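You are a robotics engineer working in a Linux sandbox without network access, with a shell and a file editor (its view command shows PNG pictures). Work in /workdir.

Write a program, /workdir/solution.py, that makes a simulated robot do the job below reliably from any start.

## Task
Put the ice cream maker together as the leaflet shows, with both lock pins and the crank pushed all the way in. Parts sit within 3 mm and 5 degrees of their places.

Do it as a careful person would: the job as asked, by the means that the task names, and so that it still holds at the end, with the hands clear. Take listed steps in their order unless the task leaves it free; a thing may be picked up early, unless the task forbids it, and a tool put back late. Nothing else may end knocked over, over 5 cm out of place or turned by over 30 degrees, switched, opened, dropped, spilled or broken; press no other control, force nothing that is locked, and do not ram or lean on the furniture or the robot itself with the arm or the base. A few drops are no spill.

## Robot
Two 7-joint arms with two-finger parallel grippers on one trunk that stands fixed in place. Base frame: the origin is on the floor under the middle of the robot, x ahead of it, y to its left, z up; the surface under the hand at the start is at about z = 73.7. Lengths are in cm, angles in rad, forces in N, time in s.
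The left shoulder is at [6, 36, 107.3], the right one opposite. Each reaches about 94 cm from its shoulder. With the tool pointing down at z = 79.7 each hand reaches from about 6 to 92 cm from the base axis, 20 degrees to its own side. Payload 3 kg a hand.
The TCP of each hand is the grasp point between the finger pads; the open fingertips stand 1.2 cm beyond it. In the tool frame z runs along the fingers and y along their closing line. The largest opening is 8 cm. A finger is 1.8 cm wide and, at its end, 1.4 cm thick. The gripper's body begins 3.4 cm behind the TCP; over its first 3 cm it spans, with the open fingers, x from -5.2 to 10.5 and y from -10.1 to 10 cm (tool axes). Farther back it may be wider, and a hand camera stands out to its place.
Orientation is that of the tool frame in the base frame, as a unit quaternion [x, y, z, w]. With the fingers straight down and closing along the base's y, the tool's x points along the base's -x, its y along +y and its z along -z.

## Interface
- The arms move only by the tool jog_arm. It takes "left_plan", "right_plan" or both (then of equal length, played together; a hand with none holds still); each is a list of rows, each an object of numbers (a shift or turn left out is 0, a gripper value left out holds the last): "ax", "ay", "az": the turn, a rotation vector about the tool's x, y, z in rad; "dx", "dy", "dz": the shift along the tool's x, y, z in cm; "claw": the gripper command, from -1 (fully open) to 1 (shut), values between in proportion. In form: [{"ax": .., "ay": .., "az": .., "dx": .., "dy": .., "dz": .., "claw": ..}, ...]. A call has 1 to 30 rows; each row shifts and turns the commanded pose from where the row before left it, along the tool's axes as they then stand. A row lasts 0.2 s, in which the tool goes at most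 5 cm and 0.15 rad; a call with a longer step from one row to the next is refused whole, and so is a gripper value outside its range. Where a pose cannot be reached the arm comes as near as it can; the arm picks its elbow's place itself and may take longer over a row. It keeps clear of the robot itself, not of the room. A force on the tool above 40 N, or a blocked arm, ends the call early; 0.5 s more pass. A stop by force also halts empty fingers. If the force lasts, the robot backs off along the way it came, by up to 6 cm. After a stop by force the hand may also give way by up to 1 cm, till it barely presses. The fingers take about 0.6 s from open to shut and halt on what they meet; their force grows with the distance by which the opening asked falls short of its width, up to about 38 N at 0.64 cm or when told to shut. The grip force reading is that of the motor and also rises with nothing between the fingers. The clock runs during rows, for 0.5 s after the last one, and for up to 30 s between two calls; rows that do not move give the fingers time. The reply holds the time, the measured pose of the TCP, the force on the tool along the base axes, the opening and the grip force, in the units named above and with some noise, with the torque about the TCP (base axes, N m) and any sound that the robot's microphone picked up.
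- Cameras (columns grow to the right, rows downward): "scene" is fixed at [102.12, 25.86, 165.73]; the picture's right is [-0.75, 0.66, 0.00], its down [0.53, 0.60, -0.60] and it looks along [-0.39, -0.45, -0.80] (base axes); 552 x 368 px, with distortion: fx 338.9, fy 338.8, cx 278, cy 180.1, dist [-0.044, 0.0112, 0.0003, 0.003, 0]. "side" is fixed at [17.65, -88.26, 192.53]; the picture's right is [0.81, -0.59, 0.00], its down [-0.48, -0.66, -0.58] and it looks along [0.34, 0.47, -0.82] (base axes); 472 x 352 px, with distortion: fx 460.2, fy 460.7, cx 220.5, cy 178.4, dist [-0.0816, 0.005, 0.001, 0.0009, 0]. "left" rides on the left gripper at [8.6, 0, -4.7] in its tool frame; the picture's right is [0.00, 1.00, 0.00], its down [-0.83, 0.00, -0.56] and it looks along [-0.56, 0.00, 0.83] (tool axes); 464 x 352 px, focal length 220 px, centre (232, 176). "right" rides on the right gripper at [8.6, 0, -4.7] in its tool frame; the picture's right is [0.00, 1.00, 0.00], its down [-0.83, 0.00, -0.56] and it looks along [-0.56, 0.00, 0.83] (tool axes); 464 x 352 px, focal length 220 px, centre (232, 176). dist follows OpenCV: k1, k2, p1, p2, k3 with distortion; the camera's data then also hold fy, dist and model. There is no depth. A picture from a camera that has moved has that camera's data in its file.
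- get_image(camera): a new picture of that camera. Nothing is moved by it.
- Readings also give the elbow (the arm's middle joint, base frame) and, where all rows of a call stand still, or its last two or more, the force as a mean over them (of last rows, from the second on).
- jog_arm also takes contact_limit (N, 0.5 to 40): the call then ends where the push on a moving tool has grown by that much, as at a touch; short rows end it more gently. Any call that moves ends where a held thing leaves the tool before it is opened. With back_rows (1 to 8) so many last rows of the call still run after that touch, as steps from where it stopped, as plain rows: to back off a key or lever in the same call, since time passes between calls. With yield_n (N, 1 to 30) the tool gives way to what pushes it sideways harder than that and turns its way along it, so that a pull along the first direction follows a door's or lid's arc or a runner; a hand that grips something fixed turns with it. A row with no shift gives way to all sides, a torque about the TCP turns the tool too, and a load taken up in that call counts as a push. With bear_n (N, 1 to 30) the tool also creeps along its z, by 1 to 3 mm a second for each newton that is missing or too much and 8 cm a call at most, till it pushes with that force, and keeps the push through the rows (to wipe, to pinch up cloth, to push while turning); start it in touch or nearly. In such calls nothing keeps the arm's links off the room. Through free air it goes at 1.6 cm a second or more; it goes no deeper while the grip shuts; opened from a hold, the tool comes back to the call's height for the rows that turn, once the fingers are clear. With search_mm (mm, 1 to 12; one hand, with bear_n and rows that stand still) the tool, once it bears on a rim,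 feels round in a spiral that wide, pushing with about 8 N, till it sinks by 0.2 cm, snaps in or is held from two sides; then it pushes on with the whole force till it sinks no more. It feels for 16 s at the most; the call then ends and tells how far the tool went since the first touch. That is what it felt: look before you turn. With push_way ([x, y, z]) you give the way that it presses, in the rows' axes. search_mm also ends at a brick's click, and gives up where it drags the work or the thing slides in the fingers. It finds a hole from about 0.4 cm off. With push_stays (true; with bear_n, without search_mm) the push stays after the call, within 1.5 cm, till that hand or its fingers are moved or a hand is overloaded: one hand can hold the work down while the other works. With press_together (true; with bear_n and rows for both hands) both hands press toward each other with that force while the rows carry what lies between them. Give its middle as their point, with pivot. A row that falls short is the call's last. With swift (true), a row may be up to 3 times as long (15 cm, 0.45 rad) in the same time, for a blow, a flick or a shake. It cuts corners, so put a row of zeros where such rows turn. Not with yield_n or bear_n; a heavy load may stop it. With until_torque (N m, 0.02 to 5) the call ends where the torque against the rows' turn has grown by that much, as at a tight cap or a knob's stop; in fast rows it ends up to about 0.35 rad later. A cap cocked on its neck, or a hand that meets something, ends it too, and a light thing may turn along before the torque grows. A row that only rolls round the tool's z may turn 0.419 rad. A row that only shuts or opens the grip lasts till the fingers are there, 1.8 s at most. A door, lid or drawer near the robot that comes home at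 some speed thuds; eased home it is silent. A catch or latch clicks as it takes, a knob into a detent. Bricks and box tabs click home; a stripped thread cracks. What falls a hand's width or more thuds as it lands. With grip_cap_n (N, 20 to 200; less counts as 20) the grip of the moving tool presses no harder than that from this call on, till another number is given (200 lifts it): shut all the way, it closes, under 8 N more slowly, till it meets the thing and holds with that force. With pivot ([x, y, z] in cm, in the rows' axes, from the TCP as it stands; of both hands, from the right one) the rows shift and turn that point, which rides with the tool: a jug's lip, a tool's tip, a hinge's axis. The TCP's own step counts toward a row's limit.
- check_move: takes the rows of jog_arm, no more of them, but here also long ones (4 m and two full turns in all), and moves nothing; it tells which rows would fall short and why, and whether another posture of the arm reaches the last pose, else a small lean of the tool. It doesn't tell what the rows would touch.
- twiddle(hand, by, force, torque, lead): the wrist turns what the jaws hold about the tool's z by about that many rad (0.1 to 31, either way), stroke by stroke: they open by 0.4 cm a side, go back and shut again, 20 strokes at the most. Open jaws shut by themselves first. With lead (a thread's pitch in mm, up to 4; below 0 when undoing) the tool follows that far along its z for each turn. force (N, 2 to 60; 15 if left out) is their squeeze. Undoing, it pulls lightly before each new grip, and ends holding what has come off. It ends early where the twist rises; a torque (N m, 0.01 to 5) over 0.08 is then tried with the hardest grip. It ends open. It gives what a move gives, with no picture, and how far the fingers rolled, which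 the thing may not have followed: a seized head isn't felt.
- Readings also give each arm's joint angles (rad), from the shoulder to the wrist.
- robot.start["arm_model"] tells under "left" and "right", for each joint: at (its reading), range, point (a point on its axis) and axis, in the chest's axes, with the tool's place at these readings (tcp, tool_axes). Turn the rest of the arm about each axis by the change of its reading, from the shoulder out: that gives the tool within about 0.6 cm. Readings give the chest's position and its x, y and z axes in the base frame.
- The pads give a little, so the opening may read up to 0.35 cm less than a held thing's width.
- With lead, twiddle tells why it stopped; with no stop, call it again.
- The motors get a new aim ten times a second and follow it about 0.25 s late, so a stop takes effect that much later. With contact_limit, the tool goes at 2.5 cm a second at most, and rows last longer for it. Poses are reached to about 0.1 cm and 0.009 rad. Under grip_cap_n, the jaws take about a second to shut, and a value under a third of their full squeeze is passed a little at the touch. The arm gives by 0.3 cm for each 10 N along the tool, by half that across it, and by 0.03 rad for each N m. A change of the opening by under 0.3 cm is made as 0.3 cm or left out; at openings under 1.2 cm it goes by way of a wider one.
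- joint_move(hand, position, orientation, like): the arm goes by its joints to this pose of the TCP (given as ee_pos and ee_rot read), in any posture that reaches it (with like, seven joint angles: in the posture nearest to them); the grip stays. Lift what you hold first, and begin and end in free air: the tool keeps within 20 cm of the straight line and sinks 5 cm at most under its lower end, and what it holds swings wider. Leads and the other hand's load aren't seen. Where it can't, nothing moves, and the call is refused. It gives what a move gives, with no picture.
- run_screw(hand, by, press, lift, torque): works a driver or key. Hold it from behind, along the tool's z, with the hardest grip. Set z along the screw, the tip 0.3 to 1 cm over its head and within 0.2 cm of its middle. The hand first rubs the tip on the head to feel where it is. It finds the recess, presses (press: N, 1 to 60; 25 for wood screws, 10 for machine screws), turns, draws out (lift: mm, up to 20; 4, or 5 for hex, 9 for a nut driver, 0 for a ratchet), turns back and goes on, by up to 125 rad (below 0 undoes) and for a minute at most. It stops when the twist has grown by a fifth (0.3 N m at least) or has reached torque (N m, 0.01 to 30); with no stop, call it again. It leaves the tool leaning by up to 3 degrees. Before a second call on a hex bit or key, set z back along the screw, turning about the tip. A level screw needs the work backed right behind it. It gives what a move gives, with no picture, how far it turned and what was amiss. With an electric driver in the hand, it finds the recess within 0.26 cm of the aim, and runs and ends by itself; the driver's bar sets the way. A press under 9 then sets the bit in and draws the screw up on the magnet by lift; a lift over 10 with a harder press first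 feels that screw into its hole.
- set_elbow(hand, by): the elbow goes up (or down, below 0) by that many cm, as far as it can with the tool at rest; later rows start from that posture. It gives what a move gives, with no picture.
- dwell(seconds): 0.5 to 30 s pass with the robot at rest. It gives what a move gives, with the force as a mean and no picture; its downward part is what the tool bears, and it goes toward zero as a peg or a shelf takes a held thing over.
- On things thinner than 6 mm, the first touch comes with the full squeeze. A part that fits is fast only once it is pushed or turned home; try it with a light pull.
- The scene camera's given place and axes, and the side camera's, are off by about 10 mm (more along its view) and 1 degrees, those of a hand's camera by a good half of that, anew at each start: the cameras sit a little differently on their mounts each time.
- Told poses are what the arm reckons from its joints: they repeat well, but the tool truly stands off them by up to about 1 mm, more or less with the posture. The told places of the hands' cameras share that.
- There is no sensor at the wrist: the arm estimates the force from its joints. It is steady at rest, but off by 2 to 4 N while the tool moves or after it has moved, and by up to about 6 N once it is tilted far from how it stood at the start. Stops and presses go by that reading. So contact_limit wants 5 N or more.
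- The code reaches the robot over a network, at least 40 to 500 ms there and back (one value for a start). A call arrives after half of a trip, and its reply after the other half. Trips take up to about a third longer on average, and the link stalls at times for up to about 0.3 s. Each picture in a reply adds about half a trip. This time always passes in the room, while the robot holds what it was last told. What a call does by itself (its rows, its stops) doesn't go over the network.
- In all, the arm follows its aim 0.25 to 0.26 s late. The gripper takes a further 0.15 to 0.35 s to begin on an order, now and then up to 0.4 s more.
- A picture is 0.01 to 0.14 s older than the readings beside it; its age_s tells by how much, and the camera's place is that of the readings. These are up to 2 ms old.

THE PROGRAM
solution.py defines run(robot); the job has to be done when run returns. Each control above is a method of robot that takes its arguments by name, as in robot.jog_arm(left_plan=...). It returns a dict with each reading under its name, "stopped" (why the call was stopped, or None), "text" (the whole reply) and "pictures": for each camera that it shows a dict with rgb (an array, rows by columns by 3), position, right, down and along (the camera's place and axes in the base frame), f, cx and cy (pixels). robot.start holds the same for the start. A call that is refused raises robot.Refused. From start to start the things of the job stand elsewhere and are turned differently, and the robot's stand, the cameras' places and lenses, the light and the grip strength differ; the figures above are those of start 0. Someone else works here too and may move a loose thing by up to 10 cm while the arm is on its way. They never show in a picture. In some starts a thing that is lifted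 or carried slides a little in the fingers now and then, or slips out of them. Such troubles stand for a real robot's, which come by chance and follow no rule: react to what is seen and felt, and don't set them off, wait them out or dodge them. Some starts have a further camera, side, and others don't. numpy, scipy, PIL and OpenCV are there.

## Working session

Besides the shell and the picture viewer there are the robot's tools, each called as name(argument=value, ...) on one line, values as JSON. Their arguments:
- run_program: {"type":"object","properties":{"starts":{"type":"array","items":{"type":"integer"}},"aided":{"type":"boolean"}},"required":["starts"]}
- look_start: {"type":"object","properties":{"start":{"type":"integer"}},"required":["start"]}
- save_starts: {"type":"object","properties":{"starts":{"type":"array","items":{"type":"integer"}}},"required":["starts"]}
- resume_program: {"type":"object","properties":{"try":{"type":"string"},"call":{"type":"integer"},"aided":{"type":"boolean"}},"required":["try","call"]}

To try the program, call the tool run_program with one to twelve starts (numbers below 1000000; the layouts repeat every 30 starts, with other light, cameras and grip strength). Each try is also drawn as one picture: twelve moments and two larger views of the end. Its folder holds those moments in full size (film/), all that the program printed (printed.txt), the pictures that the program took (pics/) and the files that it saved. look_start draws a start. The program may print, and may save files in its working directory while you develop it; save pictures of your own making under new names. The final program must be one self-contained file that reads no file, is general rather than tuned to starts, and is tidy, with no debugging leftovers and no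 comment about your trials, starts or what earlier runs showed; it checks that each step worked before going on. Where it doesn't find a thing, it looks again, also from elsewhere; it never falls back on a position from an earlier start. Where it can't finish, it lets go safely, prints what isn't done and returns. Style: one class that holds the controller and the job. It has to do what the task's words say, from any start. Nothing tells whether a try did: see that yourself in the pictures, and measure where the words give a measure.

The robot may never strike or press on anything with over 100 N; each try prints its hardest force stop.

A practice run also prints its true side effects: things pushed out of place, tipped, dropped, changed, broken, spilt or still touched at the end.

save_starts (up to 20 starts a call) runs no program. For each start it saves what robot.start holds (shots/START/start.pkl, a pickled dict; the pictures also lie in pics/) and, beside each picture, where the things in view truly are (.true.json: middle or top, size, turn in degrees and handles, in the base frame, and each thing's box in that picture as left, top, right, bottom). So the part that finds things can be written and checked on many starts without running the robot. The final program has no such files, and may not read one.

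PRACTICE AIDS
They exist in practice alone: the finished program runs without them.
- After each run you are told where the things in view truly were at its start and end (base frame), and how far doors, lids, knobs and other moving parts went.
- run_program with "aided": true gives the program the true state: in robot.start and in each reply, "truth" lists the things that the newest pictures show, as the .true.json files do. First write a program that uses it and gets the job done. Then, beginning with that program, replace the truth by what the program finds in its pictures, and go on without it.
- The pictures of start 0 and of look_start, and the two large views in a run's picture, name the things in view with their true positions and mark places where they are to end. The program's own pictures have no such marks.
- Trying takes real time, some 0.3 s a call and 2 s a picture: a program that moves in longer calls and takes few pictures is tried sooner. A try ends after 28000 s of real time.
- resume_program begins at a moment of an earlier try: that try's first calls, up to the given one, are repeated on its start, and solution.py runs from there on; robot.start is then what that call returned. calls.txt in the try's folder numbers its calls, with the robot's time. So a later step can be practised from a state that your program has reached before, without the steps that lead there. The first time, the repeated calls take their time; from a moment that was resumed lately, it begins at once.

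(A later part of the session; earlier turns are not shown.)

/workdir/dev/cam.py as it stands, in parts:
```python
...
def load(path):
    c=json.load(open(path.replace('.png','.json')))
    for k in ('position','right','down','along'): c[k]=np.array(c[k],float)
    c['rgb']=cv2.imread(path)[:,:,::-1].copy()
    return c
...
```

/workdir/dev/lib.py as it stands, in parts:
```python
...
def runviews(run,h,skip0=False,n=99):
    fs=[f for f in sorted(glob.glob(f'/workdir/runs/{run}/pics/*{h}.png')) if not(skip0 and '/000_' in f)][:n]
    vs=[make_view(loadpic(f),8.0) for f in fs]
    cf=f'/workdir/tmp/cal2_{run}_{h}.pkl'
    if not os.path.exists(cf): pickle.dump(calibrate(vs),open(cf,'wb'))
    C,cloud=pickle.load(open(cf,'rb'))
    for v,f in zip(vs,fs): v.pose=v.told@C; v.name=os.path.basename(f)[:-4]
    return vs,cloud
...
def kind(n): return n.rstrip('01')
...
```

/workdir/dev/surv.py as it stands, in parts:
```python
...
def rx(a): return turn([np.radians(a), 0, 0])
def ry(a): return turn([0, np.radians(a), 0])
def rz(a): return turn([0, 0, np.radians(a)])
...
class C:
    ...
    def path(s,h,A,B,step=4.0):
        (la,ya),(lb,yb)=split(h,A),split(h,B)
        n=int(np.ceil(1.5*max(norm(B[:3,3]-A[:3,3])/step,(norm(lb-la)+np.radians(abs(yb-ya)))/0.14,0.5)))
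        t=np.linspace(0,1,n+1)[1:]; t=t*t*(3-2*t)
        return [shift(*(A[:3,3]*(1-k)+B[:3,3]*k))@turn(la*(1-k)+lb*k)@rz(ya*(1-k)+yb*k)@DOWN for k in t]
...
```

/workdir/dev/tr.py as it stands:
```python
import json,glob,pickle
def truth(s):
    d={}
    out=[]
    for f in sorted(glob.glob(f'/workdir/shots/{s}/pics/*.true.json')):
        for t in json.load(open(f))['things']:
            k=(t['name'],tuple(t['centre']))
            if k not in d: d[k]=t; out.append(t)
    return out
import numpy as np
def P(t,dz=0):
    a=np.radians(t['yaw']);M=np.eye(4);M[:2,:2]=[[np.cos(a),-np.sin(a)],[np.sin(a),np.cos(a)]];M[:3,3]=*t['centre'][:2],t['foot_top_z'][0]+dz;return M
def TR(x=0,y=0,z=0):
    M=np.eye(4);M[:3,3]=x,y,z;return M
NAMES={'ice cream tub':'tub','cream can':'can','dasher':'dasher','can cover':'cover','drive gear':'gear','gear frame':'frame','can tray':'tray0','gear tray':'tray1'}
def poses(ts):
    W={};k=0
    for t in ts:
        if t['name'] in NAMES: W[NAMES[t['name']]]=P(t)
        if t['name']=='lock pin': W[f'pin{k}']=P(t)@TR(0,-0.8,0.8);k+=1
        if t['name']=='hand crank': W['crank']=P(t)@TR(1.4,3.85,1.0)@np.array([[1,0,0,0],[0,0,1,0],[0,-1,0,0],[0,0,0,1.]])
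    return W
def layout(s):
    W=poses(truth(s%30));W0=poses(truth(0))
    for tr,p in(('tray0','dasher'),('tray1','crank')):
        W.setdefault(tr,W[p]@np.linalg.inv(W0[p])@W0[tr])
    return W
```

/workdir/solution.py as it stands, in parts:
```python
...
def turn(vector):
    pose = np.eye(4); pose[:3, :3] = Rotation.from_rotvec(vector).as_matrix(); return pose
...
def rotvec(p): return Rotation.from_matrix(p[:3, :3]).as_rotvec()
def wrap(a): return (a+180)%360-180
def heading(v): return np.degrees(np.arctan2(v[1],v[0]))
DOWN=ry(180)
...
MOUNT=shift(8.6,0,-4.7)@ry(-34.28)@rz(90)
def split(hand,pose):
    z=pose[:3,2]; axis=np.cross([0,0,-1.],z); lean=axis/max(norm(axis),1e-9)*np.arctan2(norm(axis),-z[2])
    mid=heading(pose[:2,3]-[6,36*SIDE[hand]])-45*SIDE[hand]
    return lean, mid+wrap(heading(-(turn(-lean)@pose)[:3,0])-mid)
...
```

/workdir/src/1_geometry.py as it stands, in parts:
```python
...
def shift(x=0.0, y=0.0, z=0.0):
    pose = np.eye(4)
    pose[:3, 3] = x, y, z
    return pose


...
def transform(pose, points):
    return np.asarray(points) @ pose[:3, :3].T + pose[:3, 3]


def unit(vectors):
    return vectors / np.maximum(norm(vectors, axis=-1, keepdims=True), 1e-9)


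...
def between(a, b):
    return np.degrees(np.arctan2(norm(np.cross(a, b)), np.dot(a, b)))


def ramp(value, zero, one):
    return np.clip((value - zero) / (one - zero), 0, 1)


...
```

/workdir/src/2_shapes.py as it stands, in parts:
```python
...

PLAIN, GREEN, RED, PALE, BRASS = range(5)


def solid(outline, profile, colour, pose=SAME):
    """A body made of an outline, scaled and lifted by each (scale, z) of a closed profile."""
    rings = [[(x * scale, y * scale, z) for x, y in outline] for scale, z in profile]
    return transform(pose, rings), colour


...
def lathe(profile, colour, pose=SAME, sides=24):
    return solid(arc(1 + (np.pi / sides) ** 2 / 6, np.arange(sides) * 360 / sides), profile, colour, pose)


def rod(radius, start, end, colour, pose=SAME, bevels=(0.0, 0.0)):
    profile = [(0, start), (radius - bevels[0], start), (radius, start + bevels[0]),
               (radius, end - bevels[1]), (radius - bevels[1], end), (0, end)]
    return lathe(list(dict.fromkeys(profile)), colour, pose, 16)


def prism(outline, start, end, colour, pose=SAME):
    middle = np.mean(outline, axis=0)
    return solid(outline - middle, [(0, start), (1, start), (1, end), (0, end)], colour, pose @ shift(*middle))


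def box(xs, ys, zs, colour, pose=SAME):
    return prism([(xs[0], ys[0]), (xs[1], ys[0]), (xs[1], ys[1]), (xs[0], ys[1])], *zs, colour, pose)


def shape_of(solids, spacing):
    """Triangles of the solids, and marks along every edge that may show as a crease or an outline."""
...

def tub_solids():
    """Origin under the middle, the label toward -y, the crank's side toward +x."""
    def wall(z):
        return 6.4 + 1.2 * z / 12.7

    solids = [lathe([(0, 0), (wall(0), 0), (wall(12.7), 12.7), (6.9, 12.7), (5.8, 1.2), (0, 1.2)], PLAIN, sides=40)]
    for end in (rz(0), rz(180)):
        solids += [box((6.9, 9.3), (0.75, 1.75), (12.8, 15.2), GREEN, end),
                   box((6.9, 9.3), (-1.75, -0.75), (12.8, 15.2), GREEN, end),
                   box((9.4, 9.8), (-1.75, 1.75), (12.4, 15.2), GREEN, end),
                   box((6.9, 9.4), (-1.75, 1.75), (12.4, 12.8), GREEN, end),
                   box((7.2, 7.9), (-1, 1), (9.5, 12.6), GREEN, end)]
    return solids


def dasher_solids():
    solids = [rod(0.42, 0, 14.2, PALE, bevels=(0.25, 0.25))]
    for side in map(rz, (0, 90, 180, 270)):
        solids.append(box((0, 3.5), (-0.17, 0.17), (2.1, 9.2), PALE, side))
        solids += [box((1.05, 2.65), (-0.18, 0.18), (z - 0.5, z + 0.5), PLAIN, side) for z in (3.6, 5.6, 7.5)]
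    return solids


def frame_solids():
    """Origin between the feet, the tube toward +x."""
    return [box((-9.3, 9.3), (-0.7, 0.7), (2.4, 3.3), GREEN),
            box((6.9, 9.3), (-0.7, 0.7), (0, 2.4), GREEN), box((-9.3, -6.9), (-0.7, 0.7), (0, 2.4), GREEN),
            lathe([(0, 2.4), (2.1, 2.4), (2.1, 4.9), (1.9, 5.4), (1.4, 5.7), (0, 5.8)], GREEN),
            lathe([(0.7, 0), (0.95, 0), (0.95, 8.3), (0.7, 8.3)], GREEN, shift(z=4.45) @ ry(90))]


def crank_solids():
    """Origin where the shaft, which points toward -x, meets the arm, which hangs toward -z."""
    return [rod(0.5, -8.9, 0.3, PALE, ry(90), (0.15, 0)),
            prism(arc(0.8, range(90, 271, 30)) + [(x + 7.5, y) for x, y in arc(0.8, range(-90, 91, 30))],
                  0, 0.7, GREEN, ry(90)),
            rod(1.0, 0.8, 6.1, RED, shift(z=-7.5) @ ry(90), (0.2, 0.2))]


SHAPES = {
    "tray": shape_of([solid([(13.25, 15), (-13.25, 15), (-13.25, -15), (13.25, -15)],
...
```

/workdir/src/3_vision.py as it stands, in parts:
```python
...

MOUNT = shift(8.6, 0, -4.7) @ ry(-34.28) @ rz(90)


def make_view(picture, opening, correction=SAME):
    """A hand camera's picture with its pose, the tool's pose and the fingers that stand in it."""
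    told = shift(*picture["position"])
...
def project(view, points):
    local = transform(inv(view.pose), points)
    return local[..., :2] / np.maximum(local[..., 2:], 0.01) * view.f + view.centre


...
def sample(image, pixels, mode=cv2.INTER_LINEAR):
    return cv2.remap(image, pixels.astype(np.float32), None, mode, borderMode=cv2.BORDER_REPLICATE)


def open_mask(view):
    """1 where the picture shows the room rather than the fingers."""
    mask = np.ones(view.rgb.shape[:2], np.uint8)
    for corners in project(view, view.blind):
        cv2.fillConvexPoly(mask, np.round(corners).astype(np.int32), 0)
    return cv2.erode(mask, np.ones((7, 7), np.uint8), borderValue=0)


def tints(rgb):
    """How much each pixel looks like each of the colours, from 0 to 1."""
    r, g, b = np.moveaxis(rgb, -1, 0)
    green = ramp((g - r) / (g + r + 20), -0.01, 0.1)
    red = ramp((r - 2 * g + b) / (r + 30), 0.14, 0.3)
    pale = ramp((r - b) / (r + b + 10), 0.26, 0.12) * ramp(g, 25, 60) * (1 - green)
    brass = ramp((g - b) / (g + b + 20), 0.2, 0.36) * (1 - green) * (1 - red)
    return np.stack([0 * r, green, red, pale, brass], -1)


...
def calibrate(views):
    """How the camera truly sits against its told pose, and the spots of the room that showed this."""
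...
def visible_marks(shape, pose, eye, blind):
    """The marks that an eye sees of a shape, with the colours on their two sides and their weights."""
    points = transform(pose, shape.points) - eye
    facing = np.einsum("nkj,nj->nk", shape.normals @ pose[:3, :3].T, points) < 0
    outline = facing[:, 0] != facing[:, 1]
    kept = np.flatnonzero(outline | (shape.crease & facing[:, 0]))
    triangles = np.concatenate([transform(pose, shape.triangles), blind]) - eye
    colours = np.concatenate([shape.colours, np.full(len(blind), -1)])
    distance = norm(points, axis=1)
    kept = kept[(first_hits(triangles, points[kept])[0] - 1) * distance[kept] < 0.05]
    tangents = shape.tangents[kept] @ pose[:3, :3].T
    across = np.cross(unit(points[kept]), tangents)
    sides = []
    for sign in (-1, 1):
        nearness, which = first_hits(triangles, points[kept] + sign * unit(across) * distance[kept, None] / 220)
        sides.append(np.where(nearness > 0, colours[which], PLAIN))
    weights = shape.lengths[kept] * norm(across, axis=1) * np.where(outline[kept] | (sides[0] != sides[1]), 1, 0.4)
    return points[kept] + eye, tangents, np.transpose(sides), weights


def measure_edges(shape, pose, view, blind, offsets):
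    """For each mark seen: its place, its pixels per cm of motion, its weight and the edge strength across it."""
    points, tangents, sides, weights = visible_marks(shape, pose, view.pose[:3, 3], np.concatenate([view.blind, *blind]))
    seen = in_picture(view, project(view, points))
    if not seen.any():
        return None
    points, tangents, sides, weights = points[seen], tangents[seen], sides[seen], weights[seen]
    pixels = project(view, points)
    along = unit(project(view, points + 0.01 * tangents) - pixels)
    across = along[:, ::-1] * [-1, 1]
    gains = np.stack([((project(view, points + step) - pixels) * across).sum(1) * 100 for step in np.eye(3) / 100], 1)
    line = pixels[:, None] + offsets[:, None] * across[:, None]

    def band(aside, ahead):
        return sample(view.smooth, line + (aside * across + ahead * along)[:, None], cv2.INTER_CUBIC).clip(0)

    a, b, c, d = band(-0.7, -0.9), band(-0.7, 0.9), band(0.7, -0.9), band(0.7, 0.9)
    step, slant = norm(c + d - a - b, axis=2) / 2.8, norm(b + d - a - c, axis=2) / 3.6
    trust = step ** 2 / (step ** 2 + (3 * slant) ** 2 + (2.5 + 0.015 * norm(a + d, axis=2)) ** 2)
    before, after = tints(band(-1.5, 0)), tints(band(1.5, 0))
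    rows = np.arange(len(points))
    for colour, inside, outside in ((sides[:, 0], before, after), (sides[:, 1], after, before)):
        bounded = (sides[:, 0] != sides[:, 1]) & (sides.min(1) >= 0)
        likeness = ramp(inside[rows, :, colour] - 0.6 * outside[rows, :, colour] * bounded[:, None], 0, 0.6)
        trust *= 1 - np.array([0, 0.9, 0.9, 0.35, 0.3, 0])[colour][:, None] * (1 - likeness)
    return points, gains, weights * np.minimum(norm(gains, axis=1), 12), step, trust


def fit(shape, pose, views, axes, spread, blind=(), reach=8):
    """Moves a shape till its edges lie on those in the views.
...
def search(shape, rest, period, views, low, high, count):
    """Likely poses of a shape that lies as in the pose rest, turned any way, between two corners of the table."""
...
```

View /workdir/tmp/a.png

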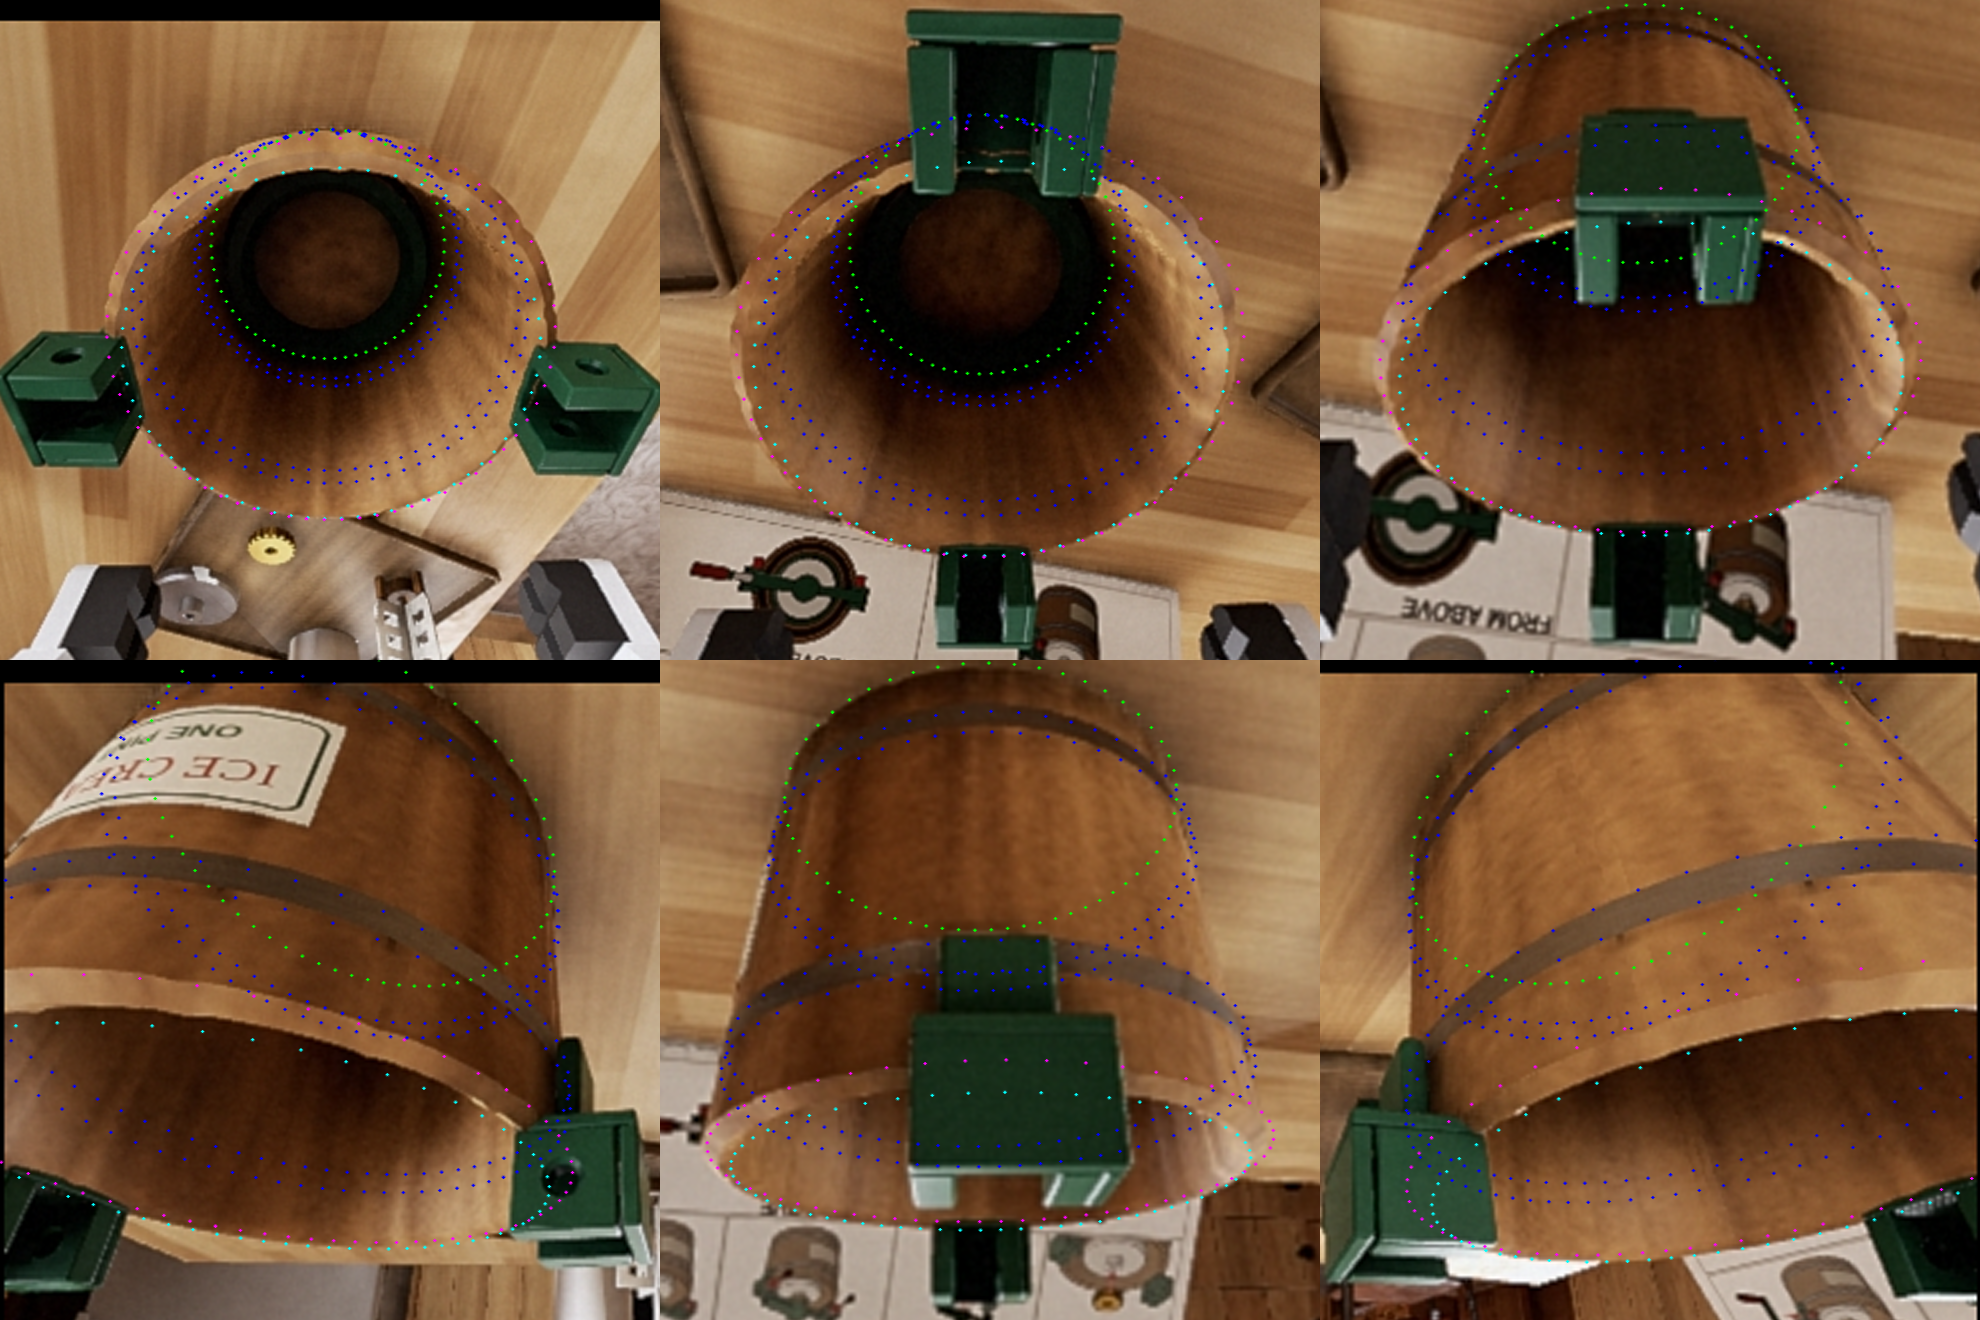

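```bash
cd /workdir && python3 - <<'E'
import re
s=open('src/2_shapes.py').read()
s=s.replace("PLAIN, GREEN, RED, PALE, BRASS = range(5)\n","PLAIN, GREEN, RED, PALE, BRASS, STEEL, FOREIGN = range(7)\n")
i=s.index("def tub_solids")
s=s[:i]+'''def tub_solids():
    """Origin under the middle, the label and the pin holes toward -y, the crank's side toward +x."""
    solids = [lathe([(0, 0), (6.8, 0), (7.78, 12.5), (7.15, 12.9), (6.2, 1.2), (0, 1.2)], PLAIN, sides=36),
              lathe([(7.3, 9.5), (7.6, 9.5), (7.66, 10.3), (7.3, 10.3)], PLAIN, sides=36)]
    for end, x in ((rz(0), 8.1), (rz(180), -8.1)):
        solids += [box((6.9, 9.3), (0.9, 1.75), (12.8, 15.2), GREEN, end),
                   box((6.9, 9.3), (-1.75, -0.9), (12.8, 15.2), GREEN, end),
                   box((9.38, 9.78), (-1.75, 1.75), (12.8, 15.2), GREEN, end),
                   box((7.2, 7.9), (-1.05, 1.05), (9.5, 12.8), GREEN, end),
                   rod(0.47, 1.5, 1.76, GREEN, shift(x, 0, 14.0) @ rx(90))]
    return solids


def dasher_solids():
    """Origin at the foot; the slots of the paddles are drawn as plain patches."""
    solids = [rod(0.41, 0, 14.2, STEEL, bevels=(0.22, 0.22))]
    for side in map(rz, (0, 90, 180, 270)):
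        solids.append(prism([(0, 2.3), (2.9, 2.3), (3.5, 2.9), (3.5, 9.2), (0, 9.2)], -0.15, 0.15, PALE, side @ rx(90)))
        solids += [box((1.1, 2.7), (-0.16, 0.16), (z - 0.52, z + 0.52), PLAIN, side) for z in (3.85, 5.75, 7.65)]
    return solids


def frame_solids():
    """Origin between the feet, the tube toward +x."""
    return [box((-9.3, 9.3), (-0.7, 0.7), (2.4, 3.38), GREEN),
            box((6.9, 9.3), (-0.7, 0.7), (0, 2.4), GREEN), box((-9.3, -6.9), (-0.7, 0.7), (0, 2.4), GREEN),
            lathe([(0, 2.4), (2.08, 2.4), (2.08, 5.1), (1.9, 5.4), (1.3, 5.7), (0, 5.8)], GREEN),
            lathe([(0.7, 0), (1, 0), (1, 8.25), (0.7, 8.25)], GREEN, shift(z=4.4) @ ry(90))]


def crank_solids():
    """Origin where the shaft, which points toward -x, meets the arm, which hangs toward -z."""
    section = [(0.12, -0.75), (0.52, -0.75), (0.64, -0.6), (0.64, 0.6), (0.52, 0.75), (0.12, 0.75), (0, 0.6), (0, -0.6)]
    return [rod(0.5, -8.95, 0.3, STEEL, ry(90), (0.2, 0)), prism(section, -8.22, 0.72, GREEN),
            rod(1.0, 0.75, 6.1, RED, shift(z=-7.5) @ ry(90), (0.28, 0.32))]


SHAPES = {
    "tray": shape_of([solid([(13.25, 15), (-13.25, 15), (-13.25, -15), (13.25, -15)],
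                            [(0, 0), (1, 0), (1, 1.45), (0.96, 1.45), (0.96, 0.6), (0, 0.6)], PLAIN)], 0.8),
    "tub": shape_of(tub_solids(), 0.3),
    "can": shape_of([lathe([(0, 0), (3.97, 0), (4, 10.8), (3.7, 10.8), (3.7, 0.4), (0, 0.4)], PALE, sides=36)], 0.4),
    "dasher": shape_of(dasher_solids(), 0.4),
    "cover": shape_of([lathe([(0.47, 0), (4.44, 0), (4.44, 1.02), (4.28, 1.2), (1.2, 1.2), (1.2, 2.5), (0.47, 2.5)],
                             PALE, sides=36)], 0.3),
    "gear": shape_of([lathe([(0.55, 0), (2.08, 0), (2.08, 1.15), (1.88, 1.15), (1.88, 1.2), (0.55, 1.2)],
                            BRASS, sides=36)], 0.25),
    "frame": shape_of(frame_solids(), 0.35),
    "pin": shape_of([rod(0.8, -1.6, 0, RED, rx(-90), (0.19, 0)), rod(0.3, -0.3, 3.2, STEEL, rx(-90), (0, 0.22))], 0.15),
    "crank": shape_of(crank_solids(), 0.3),
}
FINGER = shape_of([box((-0.95, 0.95), (0, 1.5), (-0.65, 1.1), PLAIN),
                   prism([(0.8, -0.5), (1.8, -3.4), (3.3, -3.4), (1.7, -0.5)], -1.1, 1.1, PLAIN, ry(90) @ rz(90))], 1.0)
'''
open('src/2_shapes.py','w').write(s)
s=open('src/3_vision.py').read()
s=s.replace("""MOUNT = shift(8.6, 0, -4.7) @ ry(-34.28) @ rz(90)
""","""MOUNT = shift(8.6, 0, -4.7) @ ry(-34.28) @ rz(90)
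# By colour: how far its edges are where they seem, and how surely it shows (metal mirrors the room).
EDGE_WEIGHT = np.array([0.3, 1, 1, 1, 1, 0.3, 0])
TINT_WEIGHT = np.array([0, 0.9, 0.9, 0.35, 0.3, 0, 0])
""")
s=s.replace("return np.stack([0 * r, green, red, pale, brass], -1)","return np.stack([0 * r, green, red, pale, brass, pale, 0 * r], -1)")
s=s.replace("np.full(len(blind), -1)","np.full(len(blind), FOREIGN)")
s=s.replace("""    weights = shape.lengths[kept] * norm(across, axis=1) * np.where(outline[kept] | (sides[0] != sides[1]), 1, 0.4)
""","""    weights = shape.lengths[kept] * norm(across, axis=1) * EDGE_WEIGHT[np.array(sides)].max(0)
    weights *= np.where(sides[0] != sides[1], 1, np.where(outline[kept], 0.7, 0.4))
""")
s=s.replace("(sides.min(1) >= 0)","(sides.max(1) != FOREIGN)").replace("np.array([0, 0.9, 0.9, 0.35, 0.3, 0])[colour][:, None]","TINT_WEIGHT[colour, None]")
open('src/3_vision.py','w').write(s)
E
cat >> dev/lib.py <<'E'
def logtruth(run):
    return tr.poses(list({(t['name'],tuple(t['centre'])):t for l in pickle.load(open(f'/workdir/runs/{run}/log.pkl','rb')) for t in l['truth']}.values()))
E
cat > tmp/s.py <<'E'
import sys; sys.path.insert(0,'dev')
from lib import *
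REST={'tray':(shift(),180),'tub':(shift(),180),'can':(shift(z=.6),0),'dasher':(shift(z=.6),90),'cover':(shift(z=.6),0),'gear':(shift(z=.6),0),'frame':(shift(z=.6),360),'pin':(shift(z=1.4),360),'crank':(shift(z=1.6)@rx(-90),360)}
for s in sys.argv[1:]:
    run=f'011_start{s}'; a,ca=runviews(run,'left',True,7); b,cb=runviews(run,'right',True,7); vs=a+b; W=logtruth(run)
    z=np.concatenate([ca,cb])[:,2]; hs=np.arange(68,80,.05); d=np.exp(-.5*((z[:,None]-hs)/.15)**2).sum(0); tz=hs[d.argmax()]
    print(s,'table',round(tz,2),W['tub'][2,3],[(round(hs[i],2),int(d[i])) for i in np.flatnonzero((d==maximum_filter(d,5))&(d>d.max()/4))])
    tz=W['tub'][2,3]
    for k,(rest,per) in REST.items():
        t=time.time(); c=search(SHAPES[k],shift(z=tz)@rest,per,vs,(42,-72),(100,75),6); t1=time.time()-t; out=[]
        for p in c:
            p2,q=fit(SHAPES[k],p,vs,shift(*transform(p,SHAPES[k].middle)),[.5,.5,.3,1,1,5],reach=5)
            e=min(norm(p2[:3,3]-W[n][:3,3]) for n in W if kind(n)==k)
            out.append(f'{"*" if e<.5 else ""}{q:.2f}({e:.2f})')
        print('  ',k,f'{t1:.1f}s',' '.join(out),flush=True)
E
export OMP_NUM_THREADS=1 OPENBLAS_NUM_THREADS=1; (python3 tmp/s.py 0 121 122 > tmp/d1.txt 2>&1 &  python3 tmp/s.py 125 138 147 > tmp/d2.txt 2>&1; wait); cat tmp/d1.txt tmp/d2.txt
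```

```text
0 table 73.8 73.7 [(np.float64(73.8), 64), (np.float64(74.2), 55)]
   tray 0.5s 0.56(0.57) *0.49(0.09) 0.34(9.82) 0.25(16.38) 0.15(72.93) 0.24(7.32)
   tub 2.8s *0.45(0.07) 0.14(16.69) 0.13(11.86) 0.12(11.48) 0.14(2.41) 0.10(12.69)
   can 0.8s *0.58(0.16) 0.13(37.39) 0.11(35.89) 0.16(59.31) 0.11(39.19) 0.14(35.82)
   dasher 1.4s *0.53(0.09) 0.11(58.76) 0.13(65.47) 0.14(65.12) 0.11(57.60) 0.10(59.22)
   cover 1.1s *0.53(0.13) 0.21(16.83) 0.19(2.69) 0.17(54.05) 0.13(60.33) 0.18(81.87)
   gear 0.6s *0.41(0.10) 0.19(30.13) 0.25(18.50) 0.17(26.53) 0.19(63.13) 0.20(26.45)
   frame 4.0s *0.53(0.08) 0.15(6.27) 0.13(11.34) 0.20(10.45) 0.02(23.11) 0.11(8.06)
   pin 2.0s *0.43(0.07) *0.40(0.05) 0.26(1.16) 0.29(1.43) 0.25(1.21) 0.24(8.43)
   crank 4.7s *0.53(0.12) 0.36(7.54) 0.31(8.97) 0.03(14.19) 0.03(14.50) 0.04(14.23)
121 table 75.2 74.6 [(np.float64(75.2), 78), (np.float64(76.2), 21)]
   tray 0.5s *0.55(0.44) *0.52(0.25) 0.27(29.15) 0.33(8.22) 0.30(25.94) 0.30(27.87)
   tub 3.4s *0.49(0.20) 0.12(12.46) 0.13(10.35) 0.19(16.63) 0.10(13.81) 0.12(16.57)
   can 0.8s *0.52(0.08) 0.18(120.37) 0.21(120.67) 0.16(111.37) 0.17(105.56) 0.14(115.13)
   dasher 2.0s *0.60(0.10) 0.11(96.44) 0.11(96.41) 0.16(32.54) 0.20(34.40) 0.12(25.60)
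   cover 1.4s *0.43(0.06) 0.19(24.46) 0.16(121.72) 0.21(11.54) 0.14(122.91) 0.17(74.68)
   gear 0.6s *0.47(0.08) 0.20(25.53) 0.19(18.25) 0.17(16.81) 0.22(16.20) 0.20(5.37)
   frame 4.4s *0.49(0.15) 0.03(26.46) 0.03(26.38) 0.13(6.34) 0.01(67.01) 0.12(11.20)
   pin 2.0s *0.44(0.09) *0.41(0.07) 0.23(1.02) 0.22(1.30) 0.27(1.57) 0.22(11.47)
   crank 4.2s *0.48(0.07) 0.28(9.17) 0.34(7.60) 0.06(20.77) 0.12(14.63) 0.12(13.53)
122 table 73.85 73.8 [(np.float64(73.85), 75), (np.float64(74.5), 73), (np.float64(77.7), 24), (np.float64(78.55), 30), (np.float64(79.4), 30)]
   tray 0.5s *0.50(0.31) *0.50(0.26) 0.39(4.62) 0.27(29.43) 0.36(5.85) 0.28(29.55)
   tub 2.4s *0.41(0.12) 0.11(16.28) 0.13(11.72) 0.15(16.36) 0.12(12.94) 0.11(12.45)
   can 0.8s *0.58(0.11) 0.20(46.63) 0.17(48.31) 0.14(72.28) 0.14(57.64) 0.08(60.97)
   dasher 1.4s *0.50(0.21) 0.17(47.96) 0.17(41.39) 0.11(56.40) 0.09(58.03) 0.10(65.30)
   cover 1.0s *0.54(0.19) 0.20(17.31) 0.11(64.35) 0.13(34.14) 0.11(47.45) 0.16(44.67)
   gear 0.6s *0.44(0.11) 0.18(23.87) 0.17(25.08) 0.15(26.17) 0.24(40.82) 0.15(24.94)
   frame 4.5s *0.50(0.10) 0.14(6.94) 0.16(10.22) 0.20(11.32) 0.01(28.63) 0.02(26.77)
   pin 1.9s *0.37(0.26) *0.34(0.18) 0.27(1.23) 0.29(1.00) 0.29(1.06) 0.25(1.48)
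   crank 4.6s *0.51(0.07) 0.33(7.54) 0.06(20.87) 0.05(65.56) 0.17(13.52) 0.04(16.69)
125 table 74.7 74.1 [(np.float64(74.1), 49), (np.float64(74.7), 57), (np.float64(75.65), 18), (np.float64(76.8), 17), (np.float64(77.65), 22), (np.float64(78.4), 25)]
   tray 0.5s *0.53(0.45) 0.39(0.77) 0.24(8.28) 0.25(29.50) 0.26(27.72) 0.22(4.82)
   tub 3.1s *0.46(0.13) 0.15(16.71) 0.07(14.46) 0.16(16.82) 0.07(13.96) 0.14(16.47)
   can 0.8s *0.55(0.08) 0.16(133.46) 0.18(134.08) 0.12(46.01) 0.17(139.22) 0.14(126.55)
   dasher 1.9s *0.51(0.06) 0.15(36.66) 0.16(4.61) 0.14(3.90) 0.14(51.05) 0.13(38.82)
   cover 1.4s *0.50(0.06) 0.14(24.24) 0.12(32.57) 0.19(16.94) 0.15(93.69) 0.17(129.70)
   gear 0.6s *0.36(0.04) 0.15(20.69) 0.14(32.61) 0.14(26.02) 0.15(27.58) 0.17(34.18)
   frame 4.5s *0.48(0.08) 0.14(6.34) 0.12(11.32) 0.02(24.96) 0.02(25.12) 0.02(82.86)
   pin 2.0s *0.38(0.11) *0.39(0.09) 0.28(1.60) 0.28(1.54) 0.23(1.10) 0.25(1.17)
   crank 4.4s *0.49(0.14) 0.33(7.53) 0.05(15.62) 0.06(14.64) 0.14(10.20) 0.08(20.36)
138 table 75.05 74.5 [(np.float64(75.05), 64)]
   tray 0.5s 0.57(0.66) 0.49(0.52) 0.26(27.93) 0.22(31.14) 0.27(27.11) 0.24(31.57)
   tub 2.8s *0.43(0.22) 0.17(16.57) 0.09(14.47) 0.09(6.25) 0.11(16.37) 0.14(16.73)
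   can 0.8s *0.65(0.09) 0.21(131.38) 0.12(116.37) 0.13(107.80) 0.11(100.51) 0.13(107.69)
   dasher 1.8s *0.52(0.19) 0.14(100.07) 0.11(12.95) 0.11(15.36) 0.25(13.03) 0.20(10.47)
   cover 1.4s *0.54(0.17) 0.18(19.55) 0.12(99.06) 0.18(19.41) 0.14(87.58) 0.12(84.55)
   gear 1.0s *0.46(0.19) 0.19(31.98) 0.16(16.88) 0.17(21.20) 0.15(26.27) 0.17(22.64)
   frame 4.2s *0.43(0.11) 0.02(25.87) 0.02(25.90) 0.10(6.46) 0.02(26.50) 0.02(76.54)
   pin 1.9s *0.43(0.09) *0.42(0.10) 0.23(1.18) 0.22(1.17) 0.26(1.15) 0.24(1.07)
   crank 4.3s *0.44(0.20) 0.24(9.06) 0.30(7.56) 0.04(59.97) 0.04(58.56) 0.05(68.22)
147 table 73.85 73.8 [(np.float64(73.85), 87), (np.float64(74.4), 84)]
   tray 0.5s *0.49(0.35) *0.53(0.41) 0.25(27.48) 0.25(29.12) 0.24(29.40) 0.29(17.66)
   tub 2.3s *0.41(0.19) 0.11(16.57) 0.12(2.42) 0.09(5.03) 0.08(16.66) 0.08(19.00)
   can 0.8s *0.66(0.13) 0.15(97.33) 0.17(47.20) 0.15(45.24) 0.17(34.05) 0.17(33.32)
   dasher 1.4s *0.54(0.15) 0.14(58.75) 0.12(53.70) 0.13(31.60) 0.15(51.21) 0.15(39.35)
   cover 1.0s *0.51(0.12) 0.14(101.86) 0.15(101.84) 0.17(102.78) 0.24(15.75) 0.14(101.58)
   gear 0.7s *0.50(0.09) 0.16(30.82) 0.16(31.77) 0.15(67.85) 0.15(25.11) 0.18(56.78)
   frame 4.3s *0.39(0.39) 0.07(6.40) 0.11(7.25) 0.15(10.14) 0.06(3.77) 0.02(67.45)
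   pin 2.0s *0.39(0.15) 0.24(1.14) *0.38(0.13) 0.25(1.15) 0.25(1.43) 0.24(0.86)
   crank 4.5s *0.48(0.19) 0.31(7.79) 0.27(8.87) 0.06(20.53) 0.03(14.56) 0.03(15.46)
```

```bash
cd /workdir && cat > src/4_parts.py <<'E'


# ---------------------------------------------------------------- the hand, and how each part is taken and fitted

SIDE = {"left": 1, "right": -1}
OTHER = {"left": "right", "right": "left"}
# The hand behind the fingers, as boxes in the tool frame: body, plug, camera, its strut, wrist.
HAND_BOXES = np.array([[(-2.3, 2.3), (-10.2, 10.2), (-11, -3.4)], [(-5.2, 0), (-1.6, 1.6), (-7.8, -4.3)],
                       [(7, 10.5), (-1.7, 1.7), (-8, -4.4)], [(0, 8), (-1.2, 1.2), (-10, -6.5)],
                       [(-5, 5), (-10, 5), (-24, -11)]])
HAND_CORNERS = np.array([corner for sides in HAND_BOXES for corner in product(*sides)])
FREE_HEIGHT = 21.5


def box_distance(boxes, points):
    outside = np.maximum(boxes[:, None, :, 0] - points, points - boxes[:, None, :, 1])
    return norm(outside.clip(0), axis=2).min(initial=99)


def pointing(yaw=0, pitch=0):
    """The tool down with its camera looking along yaw, then swung by pitch to point that way too."""
    return rz(yaw) @ ry(-pitch) @ DOWN


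def tip_drop(pitch):
    """How far the lowest edge of pitched fingertips lies under the TCP."""
    return 1.2 * np.cos(np.radians(pitch)) + 0.9 * abs(np.sin(np.radians(pitch)))


def looking(point, yaw, slant, distance, roll=0):
    """The tool pose from which the hand's camera looks at a point."""
    return shift(*point) @ rz(yaw) @ ry(180 - slant) @ rz(90 + roll) @ shift(z=-distance) @ inv(MOUNT)


def touching(point, yaw, pitches, swings=(0,)):
    """Tool poses whose shut fingertips meet an upright face at a point, coming along yaw."""
    return [shift(*point) @ rz(yaw) @ rx(swing) @ pointing(0, pitch) @ shift(0.9, 0, -1.2) @ rz(flip)
            for pitch, swing, flip in product(pitches, swings, (0, 180))]


def grips(poses, width, opening, cost=0.0):
    return [SimpleNamespace(pose=pose, width=width, opening=opening, cost=cost) for pose in poses]


ROUND = range(0, 360, 30)
PITCHES = (0, -10, 10, -20, 20, -30, 30, -40, 40)
GRIPS = {
    "tub": grips([rz(a) @ shift(0, 7.25, z) @ pointing(flip) for a, z, flip in product(range(0, 360, 15), (11.6, 12.9), (0, 180))
                  if abs(a % 180 - 90) > 25], 1.0, 3.2),
    "can": grips([rz(a) @ shift(0, 3.85, 9.9) @ pointing(flip, p) for a, flip, p in product(ROUND, (0, 180), PITCHES)], 0.38, 2.6),
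    "dasher": grips([shift(z=13) @ pointing(a, p) for a, p in product(range(0, 360, 45), PITCHES)], 0.8, 4),
    "cover": grips([shift(z=1.25 + tip_drop(p)) @ pointing(a, p) for a, p in product(ROUND, PITCHES)], 2.3, 5),
    "gear": grips([shift(z=0.12 + tip_drop(p)) @ pointing(a, p) for a, p in product(ROUND, PITCHES)], 4.0, 6.5),
    "frame": grips([shift(z=4.2) @ pointing(a + flip, p) for a, flip, p in product((0, -25, 25), (0, 180), PITCHES)], 4.1, 7)
    + grips([rz(side) @ shift(0, -short, 4.1) @ rx(roll) @ pointing(flip)
             for side, short, roll, flip in product((0, 180), (0.7, 1.4), (20, 25, 30), (0, 180))], 4.5, 8, 6),
    "pin": grips([shift(0, -1.5, tip_drop(p) - 0.72) @ pointing(90, p) @ rz(flip)
                  for p, flip in product((0, 10, 20, 25, 30), (0, 180))], 1.5, 3.2),
    "crank": grips([rx(90) @ shift(0.32, -1.75, tip_drop(p) - 0.85) @ pointing(90, p) @ rz(flip)
                    for p, flip in product((-20, -10, 0, 10, 20), (0, 180))], 0.72, 2.2),
}
# How a thing may lie on a level top, and by what turn about the upright it looks the same (0: by any).
RESTS = {
    "tray": [(SAME, 180)],
    "tub": [(SAME, 180)],
    "can": [(SAME, 0)],
    "dasher": [(SAME, 90)],
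    "cover": [(SAME, 0)],
    "gear": [(SAME, 0)],
    "frame": [(SAME, 360)],
    "pin": [(shift(z=0.8), 360)],
    "crank": [(shift(z=1) @ rx(-90), 360)],
}


def step(hand, seat, turns, way, run, braces=None):
    """A step of the leaflet: the seat in the tub's frame, the turns that the part may have there, the way
    it goes in, the length over which it is guided, and where the other hand holds the tub against it."""
    return SimpleNamespace(hand=hand, seat=seat, turns=turns, way=np.array(way, float), run=run, braces=braces)


STEPS = {
    "can": step("left", shift(z=1.2), ROUND, -UP, 11.7),
    "dasher": step("left", shift(z=1.6), (0, 90, 180, 270), -UP, 10.4),
    "cover": step("left", shift(z=11.2), ROUND, -UP, 4.6),
    "gear": step("left", shift(z=13.7), ROUND, -UP, 2.1),
    "frame": step("right", shift(z=12.8), (0,), -UP, 2.4),
    "pin 1": step("right", shift(8.1, -1.75, 13.9), range(0, 360, 15), (0, 1, 0), 3.2,
                  touching((8.1, 1.8, 14), -90, (40, 50), (-30, -15, 0, 15, 30))),
    "pin 2": step("right", shift(-8.1, -1.75, 13.9), range(0, 360, 15), (0, 1, 0), 3.2,
                  touching((-8.1, 1.8, 14), -90, (40, 50), (-30, -15, 0, 15, 30))),
    "crank": step("right", shift(11.1, 0, 17.2), (60, 75, 90, 270, 285, 300), (-1, 0, 0), 6.1,
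                  touching((-9.85, 0, 14.5), 0, (25, 40), (-20, 0, 20))),
}
# Tool poses, about the crank's handle, whose parted fingers lead it round.
FORKS = [shift(x=5.2, z=0.3) @ rx(swing) @ pointing(180, pitch) for pitch, swing in product((20, 30), (-25, 0, 25))]


def kind_of(name):
    return name.split()[0]
E
cat > src/5_job.py <<'E'


class Assembler:
    """Drives the two arms and does the leaflet's steps. A RuntimeError tells of a mishap to recover from."""

    def __init__(self, robot):
        self.robot = robot
        self.readings = robot.start
        self.shoulders = {hand: np.add(robot.start["chest position"], robot.start["arm_model"][hand]["point"][0])
                          for hand in SIDE}
        self.corrections = {hand: SAME for hand in SIDE}
        self.table = 74.0
        self.poses = {}
        self.clutter = np.zeros((0, 3))
        self.held = None
        self.done = []

    # ------------------------------------------------------------ moving

    def tool(self, hand):
        pose = shift(*self.readings[f"{hand}_ee_pos"])
        pose[:3, :3] = Rotation.from_quat(self.readings[f"{hand}_ee_rot"]).as_matrix()
        return pose

    def opening(self, hand):
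        return self.readings[f"{hand}_grip_width"]

    def force(self, hand):
        return np.array(self.readings[f"{hand}_wrist_force"])

    def posture(self, hand, tools):
        """The tool's lean as a rotation vector, its yaw, its roll from the middle of its range, and the wrist."""
        axis, place = tools[..., :3, 2], tools[..., :3, 3]
        lean = unit(np.cross(axis, UP)) * np.arctan2(norm(axis[..., :2], axis=-1), -axis[..., 2])[..., None]
        middle = heading(np.moveaxis(place - self.shoulders[hand], -1, 0)) - 45 * SIDE[hand]
        roll = wrap(heading([tools[..., 1, 1] - tools[..., 0, 0], -tools[..., 1, 0] - tools[..., 0, 1]]) - middle)
        flange = place - 20.7 * axis
        wrist = flange + 8.8 * unit(np.cross(np.cross(axis, self.shoulders[hand] - flange), axis))
        return lean, middle + roll, roll, wrist

    def line(self, hand, start, end, shares):
        """Poses on the straight way between two, rolling the way round that the wrist can go."""
        (lean, lean_end), (yaw, yaw_end), *_ = self.posture(hand, np.array([start, end]))
        return [shift(*(start + k * (end - start))[:3, 3]) @ turn(lean + k * (lean_end - lean))
                @ pointing(yaw + k * (yaw_end - yaw)) for k in shares]

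    def rows(self, hand, path):
        steps = [inv(a) @ b for a, b in zip([self.tool(hand), *path], path)]
        return [dict(zip(("dx", "dy", "dz", "ax", "ay", "az"), map(float, [*s[:3, 3], *rotvec(s)]))) for s in steps]

    def play(self, hand, rows, **options):
        """Runs rows; tells whether a touch that was asked for ended them."""
        for first in range(0, len(rows), 30):
            self.readings = self.robot.jog_arm(**{f"{hand}_plan": rows[first:first + 30]}, **options)
            if self.held and self.opening(self.held.hand) < self.held.width / 2:
                raise RuntimeError(f"the {self.held.name} slipped out of the fingers")
            if self.readings["stopped"]:
                if "contact_limit" in options:
                    return True
                raise RuntimeError(f"the {hand} arm was stopped: {self.readings['stopped']}")
        return False

    def move(self, hand, *targets, pace=4.5):
        """Goes through the targets in eased straight legs, at most pace cm a row."""
        path, start = [], self.tool(hand)
        for end in targets:
            lean, yaw, *_ = self.posture(hand, np.array([start, end]))
            swing = norm(lean[1] - lean[0]) + np.radians(abs(yaw[1] - yaw[0]))
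            count = int(1.5 * max(norm((end - start)[:3, 3]) / pace, swing / 0.14)) + 1
            shares = np.arange(1, count + 1) / count
            path += self.line(hand, start, end, shares ** 2 * (3 - 2 * shares))
            start = end
        self.play(hand, self.rows(hand, path))
        if norm((self.tool(hand) - start)[:3, 3]) > 1.5:
            raise RuntimeError(f"the {hand} arm did not get where it should")

    def settle(self, hand, target):
        """Takes out what a move has left of its error."""
        for _ in range(4):
            error = inv(self.tool(hand)) @ target
            if norm(error[:3, 3]) < 0.05 and norm(rotvec(error)) < 0.005:
                break
            self.move(hand, target, pace=1)

    def feel(self, hand, way, limit, pace=0.3):
        """Goes straight by the vector way till the push has grown by limit; tells whether it has."""
        count = int(norm(way) / pace) + 1
        path = [shift(*way * k / count) @ self.tool(hand) for k in range(1, count + 1)]
        return self.play(hand, self.rows(hand, path), contact_limit=limit)

    def raised(self, hand, tool):
        """The pose, lifted till the hand and its load pass over all the parts."""
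        points = [HAND_CORNERS, [1.5 * UP]]
        if self.held and self.held.hand == hand:
            points.append(transform(self.held.pose, SHAPES[kind_of(self.held.name)].cloud))
        lowest = transform(tool, np.concatenate(points))[:, 2].min()
        return shift(z=max(0, self.table + FREE_HEIGHT - lowest)) @ tool

    def travel(self, hand, target):
        self.move(hand, self.raised(hand, self.tool(hand)), self.raised(hand, target), target,
                  pace=3.5 if self.held else 4.8)

    def park(self, hand):
        rest = shift(38, 42 * SIDE[hand], self.table + 38) @ DOWN
        if norm((self.tool(hand) - rest)[:3, 3]) > 3:
            self.travel(hand, rest)

    def set_fingers(self, hand, opening):
        self.readings = self.robot.jog_arm(**{f"{hand}_plan": [{"claw": float(np.clip(1 - opening / 4, -1, 1))}]})

    # ------------------------------------------------------------ choosing poses

    def cloud(self, name, pose=None):
        return transform(self.poses[name] if pose is None else pose, SHAPES[kind_of(name)].cloud)

    def obstacles(self, *left_out):
        return np.concatenate([self.clutter] + [self.cloud(name) for name in self.poses if name not in left_out])

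    def strain(self, hand, tools):
        """What each pose costs the arm in stretch, roll and lean; infinite beyond its reach."""
        lean, _, roll, wrist = self.posture(hand, np.array(tools))
        stretch = norm(wrist - self.shoulders[hand], axis=-1)
        cost = ((stretch - 63).clip(0) / 4) ** 3 + (roll / 115) ** 4 + (norm(lean, axis=-1) / 0.55) ** 2
        return np.where((stretch < 71.75) & (abs(roll) < 152), cost, np.inf)

    def crowding(self, hand, tool, opening, others, own=np.zeros((0, 3))):
        """What a pose costs for want of room; infinite where hand or forearm would touch. The fingers may touch own."""
        everything = np.concatenate([others, own])
        everything = everything[norm(everything - tool[:3, 3], axis=1) < 45]
        wrist = self.posture(hand, tool)[3]
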